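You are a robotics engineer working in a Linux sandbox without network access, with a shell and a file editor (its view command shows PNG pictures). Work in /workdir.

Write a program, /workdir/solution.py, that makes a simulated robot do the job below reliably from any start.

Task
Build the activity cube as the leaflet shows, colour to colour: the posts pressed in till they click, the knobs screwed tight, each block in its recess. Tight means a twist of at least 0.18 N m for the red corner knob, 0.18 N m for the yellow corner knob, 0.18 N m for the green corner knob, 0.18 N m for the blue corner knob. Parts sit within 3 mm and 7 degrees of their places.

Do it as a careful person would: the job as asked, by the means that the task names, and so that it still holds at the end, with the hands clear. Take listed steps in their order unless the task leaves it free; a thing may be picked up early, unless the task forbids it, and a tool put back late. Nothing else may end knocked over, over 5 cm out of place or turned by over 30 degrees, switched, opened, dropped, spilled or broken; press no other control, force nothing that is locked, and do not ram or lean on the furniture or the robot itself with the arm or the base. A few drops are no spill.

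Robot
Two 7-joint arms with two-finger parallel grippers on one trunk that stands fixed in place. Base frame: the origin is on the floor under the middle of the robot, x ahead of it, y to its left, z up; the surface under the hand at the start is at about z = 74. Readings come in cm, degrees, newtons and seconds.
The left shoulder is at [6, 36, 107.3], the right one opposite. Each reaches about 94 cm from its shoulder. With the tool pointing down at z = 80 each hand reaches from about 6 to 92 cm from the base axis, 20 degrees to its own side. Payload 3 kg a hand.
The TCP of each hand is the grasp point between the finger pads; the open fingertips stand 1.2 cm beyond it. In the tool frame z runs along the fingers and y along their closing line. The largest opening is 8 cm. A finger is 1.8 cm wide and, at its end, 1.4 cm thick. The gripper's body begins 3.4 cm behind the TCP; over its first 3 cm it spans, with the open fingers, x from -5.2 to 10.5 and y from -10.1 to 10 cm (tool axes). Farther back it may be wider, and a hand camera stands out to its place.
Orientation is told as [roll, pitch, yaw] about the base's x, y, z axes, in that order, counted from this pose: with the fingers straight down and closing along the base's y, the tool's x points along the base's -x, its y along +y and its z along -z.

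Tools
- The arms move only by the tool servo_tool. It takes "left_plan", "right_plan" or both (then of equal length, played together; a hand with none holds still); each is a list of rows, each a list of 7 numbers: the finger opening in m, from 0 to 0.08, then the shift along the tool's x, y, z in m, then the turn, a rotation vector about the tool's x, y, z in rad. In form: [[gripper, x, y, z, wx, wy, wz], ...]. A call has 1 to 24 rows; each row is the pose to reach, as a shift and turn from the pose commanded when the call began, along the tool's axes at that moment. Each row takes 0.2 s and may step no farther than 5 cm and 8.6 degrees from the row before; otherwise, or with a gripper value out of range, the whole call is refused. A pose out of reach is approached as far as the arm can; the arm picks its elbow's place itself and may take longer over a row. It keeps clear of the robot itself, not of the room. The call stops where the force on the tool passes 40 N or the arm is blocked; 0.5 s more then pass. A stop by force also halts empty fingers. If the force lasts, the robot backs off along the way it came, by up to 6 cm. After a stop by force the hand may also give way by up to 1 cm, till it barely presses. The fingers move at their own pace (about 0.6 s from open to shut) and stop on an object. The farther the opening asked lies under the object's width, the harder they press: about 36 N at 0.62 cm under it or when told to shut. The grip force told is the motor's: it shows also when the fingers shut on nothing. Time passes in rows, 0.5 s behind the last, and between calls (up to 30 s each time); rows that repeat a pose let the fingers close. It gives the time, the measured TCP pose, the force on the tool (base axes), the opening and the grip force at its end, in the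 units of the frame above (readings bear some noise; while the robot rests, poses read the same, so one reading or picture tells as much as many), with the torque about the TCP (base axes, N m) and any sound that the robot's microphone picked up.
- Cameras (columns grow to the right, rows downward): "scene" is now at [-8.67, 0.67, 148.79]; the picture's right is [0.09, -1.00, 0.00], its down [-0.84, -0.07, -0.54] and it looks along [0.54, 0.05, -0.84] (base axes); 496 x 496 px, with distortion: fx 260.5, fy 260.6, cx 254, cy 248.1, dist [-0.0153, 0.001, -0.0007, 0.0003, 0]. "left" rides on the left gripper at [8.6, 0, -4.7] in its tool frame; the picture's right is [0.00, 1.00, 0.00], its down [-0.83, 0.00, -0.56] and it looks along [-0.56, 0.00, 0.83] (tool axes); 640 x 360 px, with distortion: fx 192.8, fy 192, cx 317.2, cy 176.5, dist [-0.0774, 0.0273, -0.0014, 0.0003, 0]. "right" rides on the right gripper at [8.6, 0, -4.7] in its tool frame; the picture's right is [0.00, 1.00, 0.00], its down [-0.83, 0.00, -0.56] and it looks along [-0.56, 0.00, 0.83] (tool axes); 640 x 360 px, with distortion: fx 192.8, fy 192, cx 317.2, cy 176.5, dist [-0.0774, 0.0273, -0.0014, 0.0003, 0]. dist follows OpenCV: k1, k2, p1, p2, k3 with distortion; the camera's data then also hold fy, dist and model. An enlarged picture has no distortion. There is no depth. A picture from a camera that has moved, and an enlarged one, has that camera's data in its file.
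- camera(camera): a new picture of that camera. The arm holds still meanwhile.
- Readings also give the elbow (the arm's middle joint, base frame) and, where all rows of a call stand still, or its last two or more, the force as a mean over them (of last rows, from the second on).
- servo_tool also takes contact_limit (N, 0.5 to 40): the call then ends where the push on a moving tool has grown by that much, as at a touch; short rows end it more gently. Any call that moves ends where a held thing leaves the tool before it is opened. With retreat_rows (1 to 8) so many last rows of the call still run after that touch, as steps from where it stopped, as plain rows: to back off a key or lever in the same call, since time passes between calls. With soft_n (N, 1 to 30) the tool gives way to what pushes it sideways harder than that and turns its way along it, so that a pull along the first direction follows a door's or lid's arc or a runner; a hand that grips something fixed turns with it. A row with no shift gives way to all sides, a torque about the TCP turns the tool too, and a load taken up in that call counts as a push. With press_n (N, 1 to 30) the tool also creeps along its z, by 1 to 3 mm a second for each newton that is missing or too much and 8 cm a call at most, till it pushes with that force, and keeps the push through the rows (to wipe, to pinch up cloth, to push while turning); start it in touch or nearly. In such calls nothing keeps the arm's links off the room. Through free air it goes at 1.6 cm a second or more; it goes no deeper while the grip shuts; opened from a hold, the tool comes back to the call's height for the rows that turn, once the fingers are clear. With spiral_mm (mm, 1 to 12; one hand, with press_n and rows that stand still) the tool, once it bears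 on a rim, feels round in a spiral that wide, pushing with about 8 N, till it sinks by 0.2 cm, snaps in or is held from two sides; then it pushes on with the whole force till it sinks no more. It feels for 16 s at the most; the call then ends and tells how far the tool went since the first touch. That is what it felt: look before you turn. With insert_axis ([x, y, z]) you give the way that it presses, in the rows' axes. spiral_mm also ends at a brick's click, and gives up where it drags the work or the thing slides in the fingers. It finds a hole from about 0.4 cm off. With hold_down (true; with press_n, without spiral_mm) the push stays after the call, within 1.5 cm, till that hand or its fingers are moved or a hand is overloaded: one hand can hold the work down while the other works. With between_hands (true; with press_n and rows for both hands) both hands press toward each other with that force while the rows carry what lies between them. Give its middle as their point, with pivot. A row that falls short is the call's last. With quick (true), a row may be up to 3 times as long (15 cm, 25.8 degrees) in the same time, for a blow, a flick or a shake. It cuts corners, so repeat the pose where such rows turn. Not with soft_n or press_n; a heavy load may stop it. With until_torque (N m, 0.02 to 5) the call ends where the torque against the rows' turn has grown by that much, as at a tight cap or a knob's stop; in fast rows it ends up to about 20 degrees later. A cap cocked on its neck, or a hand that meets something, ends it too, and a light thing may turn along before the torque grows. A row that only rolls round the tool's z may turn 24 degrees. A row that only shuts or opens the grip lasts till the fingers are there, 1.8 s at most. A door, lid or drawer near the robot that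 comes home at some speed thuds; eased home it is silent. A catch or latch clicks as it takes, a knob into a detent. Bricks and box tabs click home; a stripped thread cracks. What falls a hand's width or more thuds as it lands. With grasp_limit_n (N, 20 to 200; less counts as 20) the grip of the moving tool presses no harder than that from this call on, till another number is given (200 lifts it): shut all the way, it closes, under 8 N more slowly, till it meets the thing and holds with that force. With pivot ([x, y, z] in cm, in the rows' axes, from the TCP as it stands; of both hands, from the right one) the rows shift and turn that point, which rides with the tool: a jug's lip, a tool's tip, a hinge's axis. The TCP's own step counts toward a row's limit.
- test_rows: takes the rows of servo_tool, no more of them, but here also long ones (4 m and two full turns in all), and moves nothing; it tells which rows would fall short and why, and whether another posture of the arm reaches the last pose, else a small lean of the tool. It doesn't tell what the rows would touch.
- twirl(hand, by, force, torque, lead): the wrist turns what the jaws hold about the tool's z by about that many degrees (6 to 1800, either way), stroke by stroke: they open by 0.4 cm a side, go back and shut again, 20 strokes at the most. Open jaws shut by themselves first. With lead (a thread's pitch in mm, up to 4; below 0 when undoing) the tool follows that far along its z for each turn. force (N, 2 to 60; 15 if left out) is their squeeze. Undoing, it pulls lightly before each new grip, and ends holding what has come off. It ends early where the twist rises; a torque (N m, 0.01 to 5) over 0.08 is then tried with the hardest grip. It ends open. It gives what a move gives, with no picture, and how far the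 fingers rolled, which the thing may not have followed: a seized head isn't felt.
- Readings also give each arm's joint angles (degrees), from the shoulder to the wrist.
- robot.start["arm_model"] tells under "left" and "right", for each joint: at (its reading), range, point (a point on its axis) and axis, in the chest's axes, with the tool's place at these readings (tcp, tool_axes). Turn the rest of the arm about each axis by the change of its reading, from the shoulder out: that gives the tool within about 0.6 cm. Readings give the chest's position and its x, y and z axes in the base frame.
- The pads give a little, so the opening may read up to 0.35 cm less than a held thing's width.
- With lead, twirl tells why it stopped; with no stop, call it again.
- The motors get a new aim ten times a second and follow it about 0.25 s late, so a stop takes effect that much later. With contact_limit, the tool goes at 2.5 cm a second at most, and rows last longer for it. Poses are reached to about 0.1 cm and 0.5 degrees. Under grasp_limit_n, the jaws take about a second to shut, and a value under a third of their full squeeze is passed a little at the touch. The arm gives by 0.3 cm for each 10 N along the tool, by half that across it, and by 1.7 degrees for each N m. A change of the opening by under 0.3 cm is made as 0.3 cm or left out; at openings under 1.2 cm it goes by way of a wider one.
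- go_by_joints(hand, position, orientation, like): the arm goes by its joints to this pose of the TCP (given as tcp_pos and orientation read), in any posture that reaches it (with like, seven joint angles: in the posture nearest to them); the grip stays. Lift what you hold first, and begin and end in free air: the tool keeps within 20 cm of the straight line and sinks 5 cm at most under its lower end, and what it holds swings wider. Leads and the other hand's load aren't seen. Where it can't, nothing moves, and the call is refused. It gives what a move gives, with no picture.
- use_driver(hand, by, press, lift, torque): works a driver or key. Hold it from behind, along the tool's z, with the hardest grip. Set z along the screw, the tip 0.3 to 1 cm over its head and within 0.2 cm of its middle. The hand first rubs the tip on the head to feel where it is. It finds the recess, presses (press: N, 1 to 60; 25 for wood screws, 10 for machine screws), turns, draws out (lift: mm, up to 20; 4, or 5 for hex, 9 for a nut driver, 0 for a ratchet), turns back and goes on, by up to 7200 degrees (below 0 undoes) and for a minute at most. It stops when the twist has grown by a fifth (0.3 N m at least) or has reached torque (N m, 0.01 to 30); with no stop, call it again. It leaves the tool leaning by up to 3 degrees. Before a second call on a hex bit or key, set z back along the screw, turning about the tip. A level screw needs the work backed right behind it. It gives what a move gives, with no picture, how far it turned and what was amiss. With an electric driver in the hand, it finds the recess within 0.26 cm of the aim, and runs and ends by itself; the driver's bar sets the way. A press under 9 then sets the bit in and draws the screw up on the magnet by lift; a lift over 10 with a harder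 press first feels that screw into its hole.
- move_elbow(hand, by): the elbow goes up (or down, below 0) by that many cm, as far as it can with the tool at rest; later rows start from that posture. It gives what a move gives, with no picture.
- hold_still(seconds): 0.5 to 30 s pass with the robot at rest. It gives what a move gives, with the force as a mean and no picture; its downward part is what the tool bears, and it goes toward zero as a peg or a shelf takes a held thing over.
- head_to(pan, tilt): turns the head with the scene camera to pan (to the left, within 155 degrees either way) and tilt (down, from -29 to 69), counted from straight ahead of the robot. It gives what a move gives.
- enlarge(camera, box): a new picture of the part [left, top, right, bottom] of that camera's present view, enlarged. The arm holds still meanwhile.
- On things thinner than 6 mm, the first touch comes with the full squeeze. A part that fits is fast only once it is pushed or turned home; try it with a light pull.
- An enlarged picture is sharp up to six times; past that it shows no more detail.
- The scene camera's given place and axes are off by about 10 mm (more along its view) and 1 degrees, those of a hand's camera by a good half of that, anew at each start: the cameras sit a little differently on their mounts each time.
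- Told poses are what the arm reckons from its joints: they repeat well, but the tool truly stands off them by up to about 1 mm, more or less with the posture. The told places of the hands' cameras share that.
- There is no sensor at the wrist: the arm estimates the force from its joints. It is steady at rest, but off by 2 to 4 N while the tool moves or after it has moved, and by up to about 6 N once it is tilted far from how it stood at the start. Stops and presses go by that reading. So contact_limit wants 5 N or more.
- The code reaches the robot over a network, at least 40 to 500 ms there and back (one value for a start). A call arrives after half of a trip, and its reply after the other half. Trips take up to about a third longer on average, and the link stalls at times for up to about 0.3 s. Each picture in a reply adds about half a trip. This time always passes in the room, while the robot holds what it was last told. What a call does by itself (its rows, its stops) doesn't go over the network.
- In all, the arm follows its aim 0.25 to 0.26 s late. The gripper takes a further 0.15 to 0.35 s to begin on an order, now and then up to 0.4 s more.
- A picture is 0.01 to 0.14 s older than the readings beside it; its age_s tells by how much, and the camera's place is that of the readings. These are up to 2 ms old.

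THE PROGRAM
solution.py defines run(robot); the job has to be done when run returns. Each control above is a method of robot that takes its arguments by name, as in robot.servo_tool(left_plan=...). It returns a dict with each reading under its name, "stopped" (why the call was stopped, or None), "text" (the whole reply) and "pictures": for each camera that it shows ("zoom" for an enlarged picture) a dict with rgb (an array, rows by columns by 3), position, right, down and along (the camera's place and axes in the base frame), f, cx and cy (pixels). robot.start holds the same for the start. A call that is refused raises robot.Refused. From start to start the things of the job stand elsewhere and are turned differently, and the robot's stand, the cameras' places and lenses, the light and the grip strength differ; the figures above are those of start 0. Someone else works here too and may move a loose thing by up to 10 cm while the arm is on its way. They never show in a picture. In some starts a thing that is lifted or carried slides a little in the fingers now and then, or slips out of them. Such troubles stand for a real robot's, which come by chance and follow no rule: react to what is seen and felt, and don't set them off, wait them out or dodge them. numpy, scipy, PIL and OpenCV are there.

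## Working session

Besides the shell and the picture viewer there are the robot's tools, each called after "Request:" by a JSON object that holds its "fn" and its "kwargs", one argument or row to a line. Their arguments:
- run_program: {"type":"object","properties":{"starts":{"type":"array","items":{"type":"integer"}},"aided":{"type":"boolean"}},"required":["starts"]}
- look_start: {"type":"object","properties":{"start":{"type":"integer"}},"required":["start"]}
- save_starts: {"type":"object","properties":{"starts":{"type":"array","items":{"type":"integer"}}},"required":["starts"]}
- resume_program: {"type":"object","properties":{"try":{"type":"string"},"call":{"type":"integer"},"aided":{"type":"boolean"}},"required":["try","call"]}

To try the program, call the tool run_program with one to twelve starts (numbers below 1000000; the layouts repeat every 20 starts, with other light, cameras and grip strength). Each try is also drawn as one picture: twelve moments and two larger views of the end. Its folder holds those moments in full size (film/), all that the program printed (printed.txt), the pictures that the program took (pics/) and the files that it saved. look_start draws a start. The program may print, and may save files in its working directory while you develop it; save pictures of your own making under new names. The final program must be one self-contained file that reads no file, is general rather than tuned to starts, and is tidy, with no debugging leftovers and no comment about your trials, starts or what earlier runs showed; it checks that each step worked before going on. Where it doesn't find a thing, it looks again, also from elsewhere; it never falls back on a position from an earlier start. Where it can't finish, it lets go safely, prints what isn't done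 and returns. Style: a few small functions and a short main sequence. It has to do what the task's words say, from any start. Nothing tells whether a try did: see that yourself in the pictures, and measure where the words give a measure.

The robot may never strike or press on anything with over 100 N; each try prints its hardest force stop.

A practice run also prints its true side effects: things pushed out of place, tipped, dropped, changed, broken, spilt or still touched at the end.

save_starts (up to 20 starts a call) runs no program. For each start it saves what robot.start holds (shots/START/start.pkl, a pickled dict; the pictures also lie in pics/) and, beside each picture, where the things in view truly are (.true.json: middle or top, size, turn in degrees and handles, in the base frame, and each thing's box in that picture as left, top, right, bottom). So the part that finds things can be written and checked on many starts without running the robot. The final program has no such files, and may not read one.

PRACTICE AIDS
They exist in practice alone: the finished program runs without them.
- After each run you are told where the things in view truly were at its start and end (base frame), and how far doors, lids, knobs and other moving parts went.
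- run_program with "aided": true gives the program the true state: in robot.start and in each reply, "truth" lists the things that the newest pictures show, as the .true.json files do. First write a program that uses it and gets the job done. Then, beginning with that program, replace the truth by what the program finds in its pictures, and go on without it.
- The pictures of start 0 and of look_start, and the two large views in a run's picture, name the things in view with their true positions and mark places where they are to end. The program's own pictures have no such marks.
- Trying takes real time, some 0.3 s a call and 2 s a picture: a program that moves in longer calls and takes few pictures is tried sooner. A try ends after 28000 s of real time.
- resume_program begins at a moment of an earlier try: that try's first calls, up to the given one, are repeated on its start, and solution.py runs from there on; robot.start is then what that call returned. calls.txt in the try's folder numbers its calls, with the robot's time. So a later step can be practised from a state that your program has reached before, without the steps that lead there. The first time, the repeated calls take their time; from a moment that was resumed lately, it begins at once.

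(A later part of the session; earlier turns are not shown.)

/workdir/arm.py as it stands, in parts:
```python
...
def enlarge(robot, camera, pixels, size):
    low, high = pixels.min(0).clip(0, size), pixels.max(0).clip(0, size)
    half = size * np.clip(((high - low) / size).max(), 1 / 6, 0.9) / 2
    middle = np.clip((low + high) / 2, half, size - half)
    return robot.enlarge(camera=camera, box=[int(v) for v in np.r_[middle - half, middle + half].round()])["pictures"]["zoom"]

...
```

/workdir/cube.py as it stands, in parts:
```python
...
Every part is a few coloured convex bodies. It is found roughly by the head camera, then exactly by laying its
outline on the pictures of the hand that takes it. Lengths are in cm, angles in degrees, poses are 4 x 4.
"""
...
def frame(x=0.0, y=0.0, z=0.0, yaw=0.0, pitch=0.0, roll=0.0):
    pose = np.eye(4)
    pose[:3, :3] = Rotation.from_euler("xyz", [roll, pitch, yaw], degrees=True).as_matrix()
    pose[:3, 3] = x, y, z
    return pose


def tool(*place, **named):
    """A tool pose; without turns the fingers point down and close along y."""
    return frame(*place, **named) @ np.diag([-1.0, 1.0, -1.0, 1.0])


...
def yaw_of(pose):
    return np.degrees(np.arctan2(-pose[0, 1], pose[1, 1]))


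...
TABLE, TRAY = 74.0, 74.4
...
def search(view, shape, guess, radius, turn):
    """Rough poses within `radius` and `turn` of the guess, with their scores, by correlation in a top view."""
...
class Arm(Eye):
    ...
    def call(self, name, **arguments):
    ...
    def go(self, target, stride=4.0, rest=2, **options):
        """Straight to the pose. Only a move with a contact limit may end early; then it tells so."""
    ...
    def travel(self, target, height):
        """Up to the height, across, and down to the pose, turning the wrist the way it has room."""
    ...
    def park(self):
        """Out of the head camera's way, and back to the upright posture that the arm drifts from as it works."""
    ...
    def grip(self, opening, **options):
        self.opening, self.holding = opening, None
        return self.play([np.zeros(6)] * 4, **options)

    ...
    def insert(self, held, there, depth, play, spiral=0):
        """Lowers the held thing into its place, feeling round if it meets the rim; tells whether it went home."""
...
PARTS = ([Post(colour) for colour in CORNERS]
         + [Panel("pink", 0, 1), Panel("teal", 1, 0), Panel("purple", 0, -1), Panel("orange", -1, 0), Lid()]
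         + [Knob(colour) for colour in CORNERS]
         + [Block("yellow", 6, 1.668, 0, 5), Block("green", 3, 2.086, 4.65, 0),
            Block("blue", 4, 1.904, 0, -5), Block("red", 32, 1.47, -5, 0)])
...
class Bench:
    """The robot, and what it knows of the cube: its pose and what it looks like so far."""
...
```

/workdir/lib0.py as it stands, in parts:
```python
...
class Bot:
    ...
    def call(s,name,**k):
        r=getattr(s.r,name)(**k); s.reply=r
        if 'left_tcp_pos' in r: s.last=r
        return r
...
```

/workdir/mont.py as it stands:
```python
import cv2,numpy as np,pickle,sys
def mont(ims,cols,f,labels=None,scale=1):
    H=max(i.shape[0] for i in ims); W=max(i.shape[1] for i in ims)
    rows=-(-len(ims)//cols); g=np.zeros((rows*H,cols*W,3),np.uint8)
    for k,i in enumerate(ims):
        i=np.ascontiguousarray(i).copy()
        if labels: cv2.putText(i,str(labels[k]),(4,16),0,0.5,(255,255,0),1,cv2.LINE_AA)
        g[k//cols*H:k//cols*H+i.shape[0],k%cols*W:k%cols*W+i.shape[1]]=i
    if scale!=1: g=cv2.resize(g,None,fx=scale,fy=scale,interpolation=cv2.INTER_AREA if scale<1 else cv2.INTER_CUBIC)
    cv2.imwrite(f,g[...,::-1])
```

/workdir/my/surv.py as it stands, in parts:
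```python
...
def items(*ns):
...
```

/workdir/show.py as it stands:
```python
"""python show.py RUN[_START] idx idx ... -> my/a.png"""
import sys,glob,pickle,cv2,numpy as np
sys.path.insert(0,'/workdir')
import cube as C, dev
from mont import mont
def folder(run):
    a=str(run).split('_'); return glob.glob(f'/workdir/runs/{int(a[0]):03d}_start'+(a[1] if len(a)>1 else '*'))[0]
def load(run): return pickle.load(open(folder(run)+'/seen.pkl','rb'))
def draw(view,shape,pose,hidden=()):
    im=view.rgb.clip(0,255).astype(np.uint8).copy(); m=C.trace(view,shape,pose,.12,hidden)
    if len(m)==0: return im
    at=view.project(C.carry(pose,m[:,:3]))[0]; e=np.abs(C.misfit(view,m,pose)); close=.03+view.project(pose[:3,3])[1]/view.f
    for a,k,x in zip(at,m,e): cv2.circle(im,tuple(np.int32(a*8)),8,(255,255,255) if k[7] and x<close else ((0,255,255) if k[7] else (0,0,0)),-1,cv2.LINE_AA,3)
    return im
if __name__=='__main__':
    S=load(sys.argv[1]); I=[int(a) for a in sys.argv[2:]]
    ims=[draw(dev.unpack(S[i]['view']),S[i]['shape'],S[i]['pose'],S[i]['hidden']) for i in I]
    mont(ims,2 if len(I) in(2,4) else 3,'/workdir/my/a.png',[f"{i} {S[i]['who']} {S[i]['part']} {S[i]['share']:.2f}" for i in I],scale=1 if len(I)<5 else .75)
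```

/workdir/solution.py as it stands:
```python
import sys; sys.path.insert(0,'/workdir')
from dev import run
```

```bash
cd /workdir; cat my/multi.py; python my/multi.py 028_start43:40 028_start43:41 028_start43:45 028_start43:46 028_start43:50 028_start43:51; head -150 runs/028_start43/log.txt | grep -E "=|snap" | cut -c1-200
```

```text
"""python my/multi.py RUN_START:idx ... (refits with white balance; suffix :t shows the tint, :n no refit)"""
import sys; sys.path.insert(0,'/workdir'); sys.path.insert(0,'/workdir/my')
import show,dev,cv2,numpy as np,bench,pickle,cube as C
from mont import mont
ims=[];names=[];cache={}
for a in sys.argv[1:]:
    r,i,*o=a.split(':')
    if r not in cache: cache[r]=(show.load(r),bench.load(show.folder(r))[1] if int(r.split('_')[0])<26 else None)
    S,W=cache[r]; e=S[int(i)]
    v=bench.view(e['view'],np.array(C.WOOD)/W[bench.cam(e)] if W else 1)
    p,s=(e['pose'],e['share']) if 'n' in o else C.fit(v,e['shape'],e['guess'],e['slack'] if e['slack'] is not None else C.STANDING,e['hidden'],0.5 if e['who']=='in_hand' else 0.6)
    v.rgb=v.rgb.clip(0,255)
    im=show.draw(v,e['shape'],p,e['hidden'])
    if 't' in o: im=np.uint8(np.dstack([v.tint(e['shape'][0][0]),v.tint('wood'),v.tint('wood')*0]).clip(0,1)*255)
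    im=cv2.copyMakeBorder(cv2.resize(im,(360,360)),0,0,0,280,0) if im.shape[1]<600 else cv2.resize(im,(640,360))
    ims.append(im); names.append(f"{a} {e['who']} {e['part']} {s:.2f}")
mont(ims,2 if len(ims) in(2,4) else 3,'/workdir/my/a.png',names,scale=1 if len(ims)<5 else .75)
  43 =  calib right [-0.48  0.21 -0.38  0.   -0.6  -0.2 ] [62.18  3.84 74.    0.    0.   -0.93] [1.01 1.   1.09]
  82 =  calib left [-0.29  0.24  0.41 -0.14 -0.67 -0.03] [62.13  3.69 74.    0.    0.   -0.92] [0.99 1.   1.13]
  98 =  blue post call 64
 126 =  held blue post [-0.    0.03 -0.04 -0.01  0.    0.01] False
 132 =  insert blue post True [-0.    0.02  0.15 -0.19  0.1   0.02]
 134 ! r servo {'press_n': 12} [67.85, 10.55, 83.83] [-0.1, -0.1, -0.6] F [-1.9, -3.7, 11.8] w 2.2  ['heard: snap']
 136 =  green post call 89
 162 =  held green post [-0.    0.03 -0.06  0.05 -0.    0.05] False
 168 =  insert green post True [ 0.01  0.01  0.17 -0.15  0.2  -0.08]
 170 ! r servo {'press_n': 12} [67.71, -3.05, 83.92] [0.0, 0.0, -0.6] F [-2.4, -2.3, 9.9] w 2.2  ['heard: snap']
 172 =  yellow post call 112
 198 =  held yellow post [ 0.    0.03 -0.05  0.16  0.    0.04] False
 207 =  insert yellow post True [ 0.05 -0.    0.18  0.04  0.1  -0.32]
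 210 ! r servo {'press_n': 17} [54.14, -2.9, 83.95] [0.2, 0.0, -0.8] F [-3.2, -4.3, 15.3] w 2.2  ['heard: snap']
 213 =  red post call 138Traceback (most recent call last):
  File "/workdir/my/multi.py", line 8, in <module>
    if r not in cache: cache[r]=(show.load(r),bench.load(show.folder(r))[1] if int(r.split('_')[0])<26 else None)
                                 ~~~~~~~~~^^^
  File "/workdir/show.py", line 8, in load
    def load(run): return pickle.load(open(folder(run)+'/seen.pkl','rb'))
                                           ~~~~~~^^^^^
  File "/workdir/show.py", line 7, in folder
    a=str(run).split('_'); return glob.glob(f'/workdir/runs/{int(a[0]):03d}_start'+(a[1] if len(a)>1 else '*'))[0]
                                  ~~~~~~~~~~~~~~~~~~~~~~~~~~~~~~~~~~~~~~~~~~~~~~~~~~~~~~~~~~~~~~~~~~~~~~~~~~~~~^^^
IndexError: list index out of range
```

```bash
cd /workdir; python my/multi.py 28_43:40:n 28_43:41:n 28_43:45:n 28_43:46:n 28_43:50:n 28_43:51:n;  grep -n -E "=|snap" runs/028_start43/log.txt | sed -n 14,20p| cut -c1-200
```

```text
133: 210 ! r servo {'press_n': 17} [54.14, -2.9, 83.95] [0.2, 0.0, -0.8] F [-3.2, -4.3, 15.3] w 2.2  ['heard: snap']
135: 213 =  red post call 138
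161: 243 =  held red post [-0.    0.04 -0.03 -0.01 -0.    0.07] False
164: 249 =  insert red post True [ 0.04  0.06  0.14  0.01  0.1  -0.01]
165: 251 ! r servo {'press_n': 12} [54.27, 10.76, 83.89] [0.0, 0.0, -0.7] F [-2.2, -4.1, 12.3] w 2.2  ['heard: snap']
167: 253 =  pink panel call 164
192: 282 =  held pink panel [ 0.04  0.03  0.13 -0.04 -0.    0.1 ] False
```

View /workdir/my/a.png

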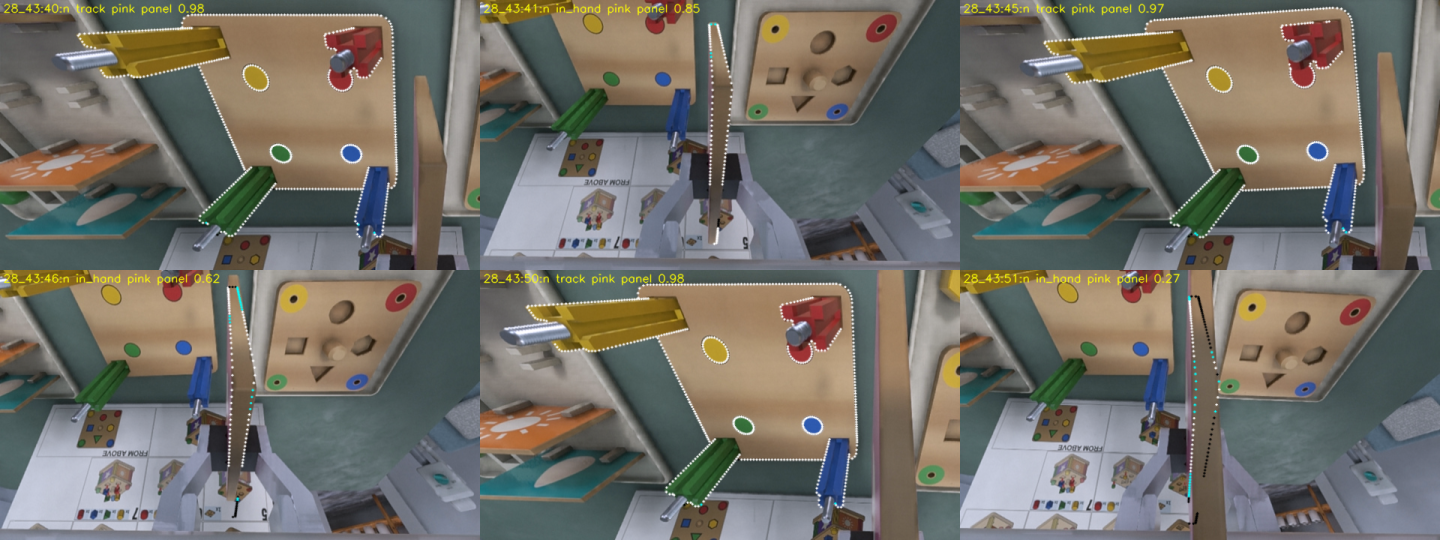

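```bash
cd /workdir; python my/multi.py 28_46:36:n 28_46:117:n 28_46:43:n 28_47:97:n 28_47:120:n 28_47:218:n; grep -n -B8 -A3 "left the tool" runs/028_start46/log.txt runs/028_start47/log.txt runs/028_start42/log.txt | cut -c1-170 | sed 's/runs.028_start//;s/log.txt//'; grep -h "left the tool" runs/0*/log.txt | cut -c1-150
```

```text
46/-144- 253   fit reach_for 35 [ 54.89 -35.22  74.4    0.08] d [-0.   -0.06  0.    0.    0.   -0.55] 1.0
46/-145- 253    lift 0.21
46/-146- 255   r servo  [54.84, -35.11, 86.01] [-0.2, 0.1, 0.0] F [1.8, 0.0, 0.2] w 3.91  
46/-147- 257   r servo  [54.95, -35.23, 86.02] [-0.2, 0.1, 0.0] F [1.4, 0.3, 0.7] w 3.91  
46/-148- 258   r servo  [54.95, -35.23, 86.02] [-0.2, 0.1, 0.0] F [1.4, 0.3, 0.6] w 3.91  
46/-149- 260   r servo  [54.83, -35.23, 86.03] [-0.2, 0.1, 0.0] F [1.3, 0.7, 0.4] w 3.91  
46/-150- 262 . r servo {'contact_limit': 10} [54.86, -35.24, 83.45] [0.3, 0.1, 0.0] F [1.4, 1.1, -1.2] w 3.91  
46/-151- 264   r servo  [54.85, -35.25, 83.46] [0.3, 0.1, 0.0] F [1.3, 1.1, -1.0] w 2.21  
46/:152: 266 ! r servo  [54.89, -35.21, 92.5] [0.2, -0.2, 0.0] F [3.0, 0.8, -1.7] w 0.0 stopped in row 7 (right hand): the held thing left the tool 
46/-153- 266 !! Setback: it slipped out of the fingers
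46/-154- 268   r servo  [54.9, -35.22, 92.45] [0.3, 0.0, 0.0] F [0.6, -0.9, -0.7] w 1.4  
46/-155- 268 =  red post call 154
--
47/-272- 383   fit reach_for 71 [ 52.01 -21.26  74.4   -0.02] d [ 0.02 -0.02  0.    0.    0.    0.18] 0.87
47/-273- 383    lift -0.08
47/-274- 385   r servo  [51.96, -21.22, 84.44] [-0.1, 0.2, 90.0] F [2.1, -0.7, -0.4] w 2.3  
47/-275- 386   r servo  [52.05, -21.31, 84.42] [-0.1, 0.2, 90.0] F [1.4, -0.6, -0.6] w 2.3  
47/-276- 387   r servo  [52.05, -21.22, 84.32] [-0.1, 0.2, 90.0] F [1.8, -0.6, -0.1] w 2.3  
47/-277- 389   r servo  [51.95, -21.24, 84.44] [-0.1, 0.2, 90.0] F [1.9, -0.5, -0.2] w 2.3  
47/-278- 391 . r servo {'contact_limit': 10} [52.06, -21.33, 81.86] [0.0, -0.3, 90.0] F [-0.5, 0.7, 0.9] w 2.3  
47/-279- 393   r servo  [52.07, -21.32, 81.87] [0.0, -0.3, 90.0] F [-0.7, 0.6, 1.2] w 0.61  
47/:280: 395 ! r servo  [51.99, -21.26, 91.94] [0.0, -0.3, 90.0] F [0.9, 0.5, 0.6] w 0.0 stopped in row 8 (right hand): the held thing left the tool 
47/-281- 395 !! Setback: it slipped out of the fingers
47/-282- 397   r servo  [51.99, -21.26, 91.95] [0.0, -0.3, 90.0] F [0.8, 0.6, 1.0] w 1.41  
47/-283- 397 =  purple panel call 253
--
47/-303- 410   r servo  [52.01, -21.34, 89.92] [0.2, 0.2, 90.0] F [0.6, -1.1, 0.1] w 2.21  
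47/-304- 412   r servo  [52.04, -21.33, 84.89] [0.0, 0.2, 90.0] F [1.4, 0.2, 0.8] w 2.21  
47/-305- 412   fit reach_for 85 [ 52.04 -21.39  74.4   -0.02] d [ 0.03 -0.    0.    0.    0.    0.19] 0.87
47/-306- 412    lift -0.07
47/-307- 413   r servo  [52.04, -21.49, 84.4] [0.0, -0.1, 89.7] F [1.4, -0.3, 1.0] w 2.21  
47/-308- 415   r servo  [52.05, -21.39, 84.39] [0.0, -0.1, 89.7] F [1.7, -0.6, 1.0] w 2.21  
47/-309- 417 . r servo {'contact_limit': 10} [52.05, -21.36, 81.91] [0.0, -0.1, 89.7] F [1.6, -0.5, 1.4] w 2.21  
47/-310- 419   r servo  [52.04, -21.35, 81.92] [0.0, -0.1, 90.1] F [1.6, -0.5, 1.3] w 0.61  
47/:311: 421 ! r servo  [51.94, -21.38, 95.16] [-0.1, -0.2, 90.1] F [0.3, 0.1, 1.0] w 0.0 stopped in row 10 (right hand): the held thing left the too
47/-312- 421 !! Setback: it slipped out of the fingers
47/-313- 423   r servo  [51.95, -21.39, 95.18] [0.0, -0.1, 90.1] F [0.8, 0.0, 0.9] w 1.41  
47/-314- 423 =  purple panel call 271
--
42/-267- 350   fit locate 72 [ 45.07 -14.25  74.4   -0.16] d [ 0.08  0.16  0.    0.    0.   -0.19] 0.82
42/-268- 352   r servo  [45.02, -14.19, 89.89] [0.1, -0.1, 89.8] F [-2.5, 1.0, -0.9] w 2.3  
42/-269- 353   r servo  [45.1, -14.26, 84.89] [0.0, -0.1, 89.8] F [-2.5, 1.3, 1.2] w 2.3  
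42/-270- 353   fit reach_for 73 [ 45.1  -14.24  74.4    0.16] d [0.03 0.02 0.   0.   0.   0.33] 1.0
42/-271- 353    lift -0.05
42/-272- 354   r servo  [45.1, -14.25, 84.42] [-0.1, 0.4, 90.3] F [-3.9, 0.9, 1.0] w 2.3  
42/-273- 357 . r servo {'contact_limit': 10} [45.09, -14.21, 81.88] [0.0, -0.1, 90.2] F [-1.9, -0.9, -0.2] w 2.3  
42/-274- 358   r servo  [45.09, -14.21, 81.88] [0.0, -0.1, 90.2] F [-2.2, -0.8, 0.6] w 0.61  
42/:275: 361 ! r servo  [45.09, -14.23, 97.52] [-0.1, -0.2, 90.2] F [-1.2, -0.5, -0.7] w 0.0 stopped in row 11 (right hand): the held thing left the 
42/-276- 361 !! Setback: it slipped out of the fingers
42/-277- 363   r servo  [45.11, -14.23, 97.55] [0.0, -0.1, 90.2] F [-0.6, -0.8, 0.0] w 1.41  
42/-278- 363 =  purple panel call 246
 476 ! r servo  [60.89, -24.93, 94.58] [-0.1, 0.3, 89.9] F [-1.0, 0.7, 2.1] w 0.0 stopped in row 4 (right hand): the held thing left the tool 
 152 ! r servo  [48.54, -28.33, 87.63] [-0.3, 0.2, 0.2] F [0.1, -1.7, -1.5] w 0.64 stopped in row 7 (right hand): the held thing left the tool 
 361 ! r servo  [45.09, -14.23, 97.52] [-0.1, -0.2, 90.2] F [-1.2, -0.5, -0.7] w 0.0 stopped in row 11 (right hand): the held thing left the tool 
 266 ! r servo  [54.89, -35.21, 92.5] [0.2, -0.2, 0.0] F [3.0, 0.8, -1.7] w 0.0 stopped in row 7 (right hand): the held thing left the tool 
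 395 ! r servo  [51.99, -21.26, 91.94] [0.0, -0.3, 90.0] F [0.9, 0.5, 0.6] w 0.0 stopped in row 8 (right hand): the held thing left the tool 
 421 ! r servo  [51.94, -21.38, 95.16] [-0.1, -0.2, 90.1] F [0.3, 0.1, 1.0] w 0.0 stopped in row 10 (right hand): the held thing left the tool 
```

View /workdir/my/a.png

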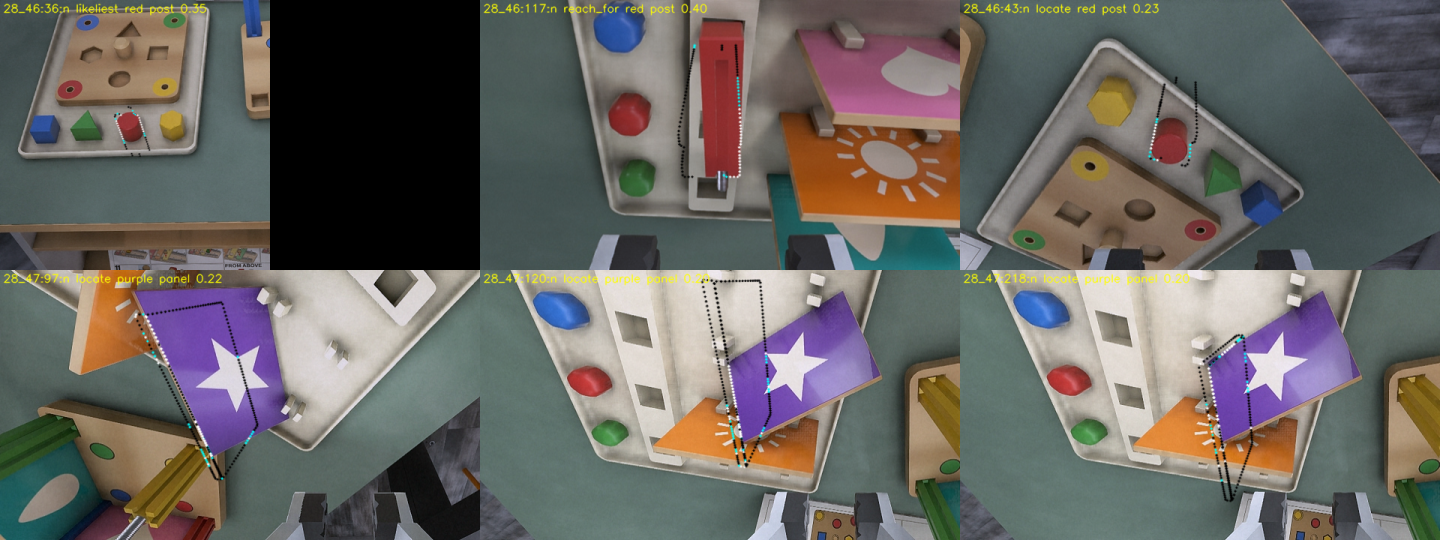

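```bash
cd /workdir; grep -l "slipped" runs/0*/log.txt runs/0*/printed.txt | sort -u; grep -h "slipped\|left the tool" runs/0*/printed.txt | cut -c1-120; ls runs/*/log.txt | wc -l; grep -H "=  held" runs/02*/log.txt | python -c "
import sys,re,collections
import numpy as np
D=collections.defaultdict(list)
for l in sys.stdin:
    m=re.search(r'held (.*?) \[(.*)\] (\w+)',l)
    if not m or m.group(3)=='True': continue
    D[m.group(1).split()[-1]].append([float(x) for x in m.group(2).split()])
for k,v in D.items():
    v=np.array(v); print(k,len(v),'mean',v.mean(0).round(2),'sd',v.std(0).round(2),'z sorted top',np.sort(v[:,2])[::-1][:14])
"; grep -H "insert.*panel" runs/02[3-8]*/log.txt | grep -c True;  grep -H "insert.*panel" runs/02[0-8]*/log.txt | grep False | cut -c1-120
```

```text
runs/020_start6/log.txt
runs/020_start6/printed.txt
runs/025_start30/log.txt
runs/025_start30/printed.txt
runs/025_start34/log.txt
runs/025_start34/printed.txt
runs/028_start42/log.txt
runs/028_start42/printed.txt
runs/028_start46/log.txt
runs/028_start46/printed.txt
runs/028_start47/log.txt
runs/028_start47/printed.txt
servo_tool 351.8 [55.75, -21.05, 85.31] [0.3, 0.1, 84.5] F [1.7, -1.0, 1.7] T [0.24, 0.27, -0.08] w 0.0 27.3 stopped in 
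servo_tool 371.9 [56.72, -20.96, 84.87] [0.0, -0.1, 90.5] F [1.7, -0.2, 0.7] T [0.08, 0.21, -0.07] w 0.0 29.3 stopped in
476 orange panel setback: it slipped out of the fingers
102 blue post Setback: it slipped out of the fingers
152 green post Setback: it slipped out of the fingers
361 purple panel Setback: it slipped out of the fingers
266 red post Setback: it slipped out of the fingers
395 purple panel Setback: it slipped out of the fingers
421 purple panel Setback: it slipped out of the fingers
43
post 119 mean [ 0.    0.01 -0.01 -0.01  0.    0.02] sd [0.   0.05 0.04 0.25 0.   0.07] z sorted top [0.24 0.22 0.07 0.04 0.04 0.04 0.04 0.04 0.04 0.03 0.03 0.03 0.03 0.03]
panel 111 mean [ 0.    0.02  0.06 -0.05  0.   -0.01] sd [0.04 0.06 0.1  0.07 0.   0.08] z sorted top [0.46 0.39 0.3  0.19 0.15 0.15 0.14 0.14 0.13 0.13 0.13 0.13 0.13 0.12]
lid 28 mean [ 0.01  0.02  0.02 -0.01  0.   -0.02] sd [0.02 0.12 0.03 0.14 0.   0.15] z sorted top [0.06 0.06 0.06 0.05 0.05 0.05 0.04 0.04 0.04 0.03 0.03 0.03 0.03 0.03]
knob 98 mean [0.   0.   0.02 0.   0.   0.01] sd [0.01 0.06 0.09 0.03 0.   0.03] z sorted top [0.38 0.36 0.33 0.3  0.19 0.14 0.12 0.11 0.11 0.1  0.1  0.09 0.09 0.08]
block 89 mean [ 0.    0.01  0.02 -0.01  0.    0.  ] sd [0.03 0.12 0.07 0.1  0.   0.04] z sorted top [0.2  0.18 0.16 0.16 0.16 0.15 0.14 0.14 0.13 0.11 0.1  0.1  0.1  0.09]
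107
runs/024_start20/log.txt: 417 =  insert teal panel False [0.47 0.1  7.78 1.1  0.13 1.65]
runs/024_start25/log.txt: 442 =  insert teal panel False [ 0.29 -0.13  7.8   1.    0.27  1.36]
runs/024_start28/log.txt: 477 =  insert teal panel False [ 0.39 -0.17  7.32  0.7  -0.06  4.3 ]
runs/024_start28/log.txt: 496 =  insert teal panel False [ 0.25 -0.82  7.9   1.48 -0.01  0.41]
runs/024_start28/log.txt: 535 =  insert teal panel False [ 0.1   0.05  1.44 -0.2  -0.3   1.71]
runs/024_start29/log.txt: 502 =  insert pink panel False [-0.03  0.14 -0.45 -0.    0.01 -0.09]
runs/024_start29/log.txt: 538 =  insert pink panel False [-0.08  0.05 -0.46 -0.11  0.01  0.25]
runs/028_start42/log.txt: 419 =  insert purple panel False [ 0.19 -0.44  7.66  1.09  0.51  2.69]
runs/028_start43/log.txt: 309 =  insert pink panel False [-0.27  0.5   6.97 -1.32  0.49  3.93]
runs/028_start43/log.txt: 332 =  insert pink panel False [-0.07  1.37  6.97 -0.66  0.58  0.  ]
runs/028_start43/log.txt: 367 =  insert pink panel False [ 0.19  0.21  1.74 -0.3   0.2  -1.09]
runs/028_start43/log.txt: 486 =  insert pink panel False [ 0.01  0.86  4.9  -2.4   0.14  0.84]
runs/028_start43/log.txt: 526 =  insert pink panel False [ 0.25  0.23  0.88 -0.1  -0.1   0.19]
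```

```bash
cd /workdir; python - <<'P'
import pickle,json
s=pickle.load(open('shots/3/start.pkl','rb'))
print(s['arm_model']['right'])
import glob
print(glob.glob('shots/3/*'),glob.glob('shots/3/pics/*'))
for f in glob.glob('shots/3/**/*scene*.true.json',recursive=True):
    for t in json.load(open(f)) if isinstance(json.load(open(f)),list) else json.load(open(f)).values(): print(t)
P
```

```text
{'at': [6.71, -10.75, 5.09, 139.5, 1.24, 51.27, 10.97], 'range': [[-164.0, 164.0], [-99.0, 99.0], [-164.0, 164.0], [6.0, 174.0], [-164.0, 164.0], [-33.0, 179.0], [-209.0, 119.0]], 'point': [[6.0, -36.0, 0.0], [6.0, -36.0, 0.0], [0.14, -36.69, 31.05], [8.08, -35.02, 32.58], [42.5, -28.18, 14.96], [42.5, -28.18, 14.96], [51.13, -26.5, 4.25]], 'axis': [[0.0, 0.0, 1.0], [-0.1169, 0.9931, 0.0], [-0.1853, -0.0218, 0.9824], [-0.2031, 0.979, -0.0166], [0.7653, 0.1481, -0.6264], [-0.1898, 0.9818, 0.0003], [-0.001, 0.0001, -1.0]], 'slides': [False, False, False, False, False, False, False], 'tcp': [51.12, -26.5, -5.75], 'tool_axes': [[-1.0, 0.0005, 0.001], [0.0005, 1.0, 0.0001], [-0.001, 0.0001, -1.0]]}
['shots/3/start.pkl', 'shots/3/pics'] ['shots/3/pics/000_scene.png', 'shots/3/pics/000_left.json', 'shots/3/pics/000_left.png', 'shots/3/pics/000_scene.json', 'shots/3/pics/000_scene.true.json', 'shots/3/pics/000_right.true.json', 'shots/3/pics/000_right.png', 'shots/3/pics/000_left.true.json', 'shots/3/pics/000_right.json']
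0.0
[{'name': 'cube base', 'centre': [62.2, 3.8, 75.0], 'size': [17.6, 17.6, 2.0], 'yaw': -91.0, 'tilt': 0, 'foot_top_z': [74.0, 76.0], 'box': [226, 201, 273, 238]}, {'name': 'orange sun panel', 'centre': [64.5, -21.3, 78.6], 'size': [12.2, 0.6, 8.4], 'yaw': -90.0, 'tilt': 0, 'foot_top_z': [74.4, 82.8], 'box': [298, 201, 333, 218]}, {'name': 'purple star panel', 'centre': [52.1, -21.3, 78.6], 'size': [12.2, 0.6, 8.4], 'yaw': -90.0, 'tilt': 0, 'foot_top_z': [74.4, 82.8], 'box': [300, 225, 339, 242]}, {'name': 'teal raindrop panel', 'centre': [70.7, -21.3, 78.6], 'size': [12.2, 0.6, 8.4], 'yaw': -90.0, 'tilt': 0, 'foot_top_z': [74.4, 82.8], 'box': [297, 190, 331, 207]}, {'name': 'pink heart panel', 'centre': [58.3, -21.3, 78.6], 'size': [12.2, 0.6, 8.4], 'yaw': -90.0, 'tilt': 0, 'foot_top_z': [74.4, 82.8], 'box': [299, 213, 336, 229]}, {'name': 'cube lid', 'centre': [64.8, 30.1, 76.4], 'size': [17.6, 17.6, 4.0], 'yaw': -90.0, 'tilt': 0, 'foot_top_z': [74.4, 78.4], 'box': [159, 196, 210, 230]}, {'name': 'red round block', 'centre': [50.8, 27.3, 75.9], 'size': [2.9, 2.9, 3.0], 'yaw': -90.0, 'tilt': 0, 'foot_top_z': [74.4, 77.4], 'box': [181, 232, 191, 243]}, {'name': 'blue square block', 'centre': [50.9, 38.9, 75.9], 'size': [2.7, 2.7, 3.0], 'yaw': -90.0, 'tilt': 0, 'foot_top_z': [74.4, 77.4], 'box': [149, 231, 160, 242]}, {'name': 'green triangle block', 'centre': [50.6, 33.5, 75.9], 'size': [3.2, 3.6, 3.0], 'yaw': -60.0, 'tilt': 0, 'foot_top_z': [74.4, 77.4], 'box': [164, 231, 176, 242]}, {'name': 'yellow hexagon block', 'centre': [50.8, 21.5, 75.9], 'size': [2.9, 3.3, 3.0], 'yaw': -90.0, 'tilt': 0, 'foot_top_z': [74.4, 77.4], 'box': [197, 232, 206, 244]}, {'name': 'red corner post', 'centre': [58.3, -31.8, 80.4], 'size': [2.2, 2.2, 12.1], 'yaw': -90.0, 'tilt': 0, 'foot_top_z':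 [74.4, 86.5], 'box': [339, 206, 354, 230]}, {'name': 'red corner knob', 'centre': [64.5, -37.6, 75.4], 'size': [2.7, 2.7, 2.0], 'yaw': -135.0, 'tilt': 0, 'foot_top_z': [74.4, 76.4], 'box': [351, 213, 359, 220]}, {'name': 'yellow corner post', 'centre': [70.7, -31.8, 80.4], 'size': [2.2, 2.2, 12.1], 'yaw': -90.0, 'tilt': 0, 'foot_top_z': [74.4, 86.5], 'box': [335, 183, 347, 207]}, {'name': 'yellow corner knob', 'centre': [52.1, -37.6, 75.4], 'size': [2.7, 2.7, 2.0], 'yaw': -135.0, 'tilt': 0, 'foot_top_z': [74.4, 76.4], 'box': [357, 237, 365, 245]}, {'name': 'green corner post', 'centre': [52.1, -31.8, 80.4], 'size': [2.2, 2.2, 12.1], 'yaw': -90.0, 'tilt': 0, 'foot_top_z': [74.4, 86.5], 'box': [343, 219, 357, 242]}, {'name': 'green corner knob', 'centre': [70.7, -37.6, 75.4], 'size': [2.7, 2.7, 2.0], 'yaw': -135.0, 'tilt': 0, 'foot_top_z': [74.4, 76.4], 'box': [348, 203, 355, 209]}]
```

View /workdir/start0/pics/000_scene.png

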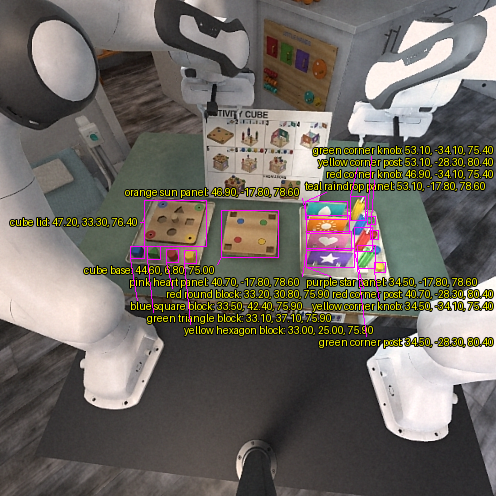

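```bash
cd /workdir
cat exp.py | head -40; cat > drop.py <<'E'
"""drop experiment: how do posts and panels land?"""
import sys,pickle; sys.path.insert(0,'/workdir')
import numpy as np, cube as C, dev
from cube import *
def truth(b,colour,kind):
    r=b.right.robot.enlarge(camera='scene',box=[250,130,430,310])
    return [t for t in r['truth'] if colour in t['name'] and kind in t['name']], r['pictures']['zoom']['rgb']
def main(robot):
    b=Bench(robot); a=b.right; b.left.park(); a.park()
    rng=np.random.default_rng(int(abs(a.robot.start['right_tcp_pos'][0]*1000+a.robot.start['left_tcp_pos'][1]*77)))
    T={t['name']:t for t in robot.enlarge(camera='scene',box=[250,130,430,310])['truth']}
    ims=[]
    for group in (PARTS[4:8],PARTS[:4]):
        k=rng.integers(4)
        for i,p in enumerate(group):
            colour,kind=p.name.split()
            t=[t for n,t in T.items() if colour in n and kind in n]
            if not t: print('no',p.name); continue
            t=t[0]; down=False
            for n in range(4 if i>=k else 1):
                pose=frame(*t['centre'][:2],TRAY,t['yaw']+90); hand=pose@p.grasp
                a.opening=p.width+1.6; a.travel(frame(z=2.5)@hand,92); a.go(hand,0.8); a.grip(0)
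                if abs(a.width-p.width)>.3: print('miss',p.name); down=True; break
                if i<k:
                    a.go(frame(z=15)@a.pose); a.go(tool(30,-85,97,yaw_of(a.pose))); a.grip(4); break
                rel=int(rng.integers(2,9))
                rows=[[0 if j<rel else (p.width+.5)/100,0,0,-.015*(j+1),0,0,0] for j in range(11)]
                a.call('servo_tool',right_plan=rows); a.opening=4; a.park()
                u,im=truth(b,colour,kind)
                if not u: print('lost',p.name); down=True; ims.append(im); break
                u=u[0]; print(p.name,'k',k,'rel',rel,np.round(np.subtract(u['centre'],t['centre']),1),u['yaw'],u['tilt'],u['foot_top_z'])
                if u['tilt']>8 or abs(u['centre'][2]-t['centre'][2])>.4: down=True; ims.append(im); break
                t=u
            if down: break
    import cv2
    if ims: cv2.imwrite('fallen.png',np.hstack(ims)[...,::-1])
def run(robot): main(robot)
E
printf "import sys; sys.path.insert(0,'/workdir')\nfrom drop import run\n" > solution.py; python -c "import drop"
```

```text
import sys; sys.path.insert(0,'/workdir')
import numpy as np, cube as C, dev, pickle
def main(robot):
    st=[s for s in pickle.load(open('/workdir/runs/025_start35/states.pkl','rb')) if s['part']=='red knob'][0]
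    b=pickle.loads(st['bench'])
    for o,n in zip((b.left,b.right,b.head),('left','right','scene')): o.robot=robot; o.camera=n; o.gain=np.array([.95,1,1.15])
    a=b.right; a.reply=robot.start; a.opening,a.holding,a.parked=0,2.6,False
    def say(t):
        T=sum([(lambda t: t['things'] if isinstance(t,dict) and 'things' in t else sum([u['things'] if isinstance(u,dict) else u for u in t.values()],[]) if isinstance(t,dict) else t)(robot.camera(camera=c)['truth']) for c in ('right','scene')],[])
        d={x['name']:x for x in T if 'knob' in x['name'] or 'base' in x['name']}
        print(t,round(a.pose[2,3],2),{k.split()[0]:(v['yaw'],v['centre'][2]) for k,v in d.items()})
    try: say('start')
    except Exception as e: print(repr(e),str(robot.camera(camera='scene').get('truth'))[:600]); return
    tw=C.Arm.twirl
    def twirl(s,*x,**k):
        r=tw(s,*x,**k); say(f'{k} {r}'); return r
    C.Arm.twirl=twirl
    part=C.Knob('red'); seat=C.place(b,a,part,C.inv(part.grasp)); say('placed')
    part.fasten(a,b.cube@seat); a.grip(4)
    for c in ('green','yellow'):
        g=C.Knob(c); a.opening=4.1; a.travel(b.cube@g.seat@C.frame(z=.4)@g.grasp,92)
        for t in (.15,.2,.25): a.twirl(90,1.25,torque=t)
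    a.park()
def run(robot): dev.run(robot,main)
```

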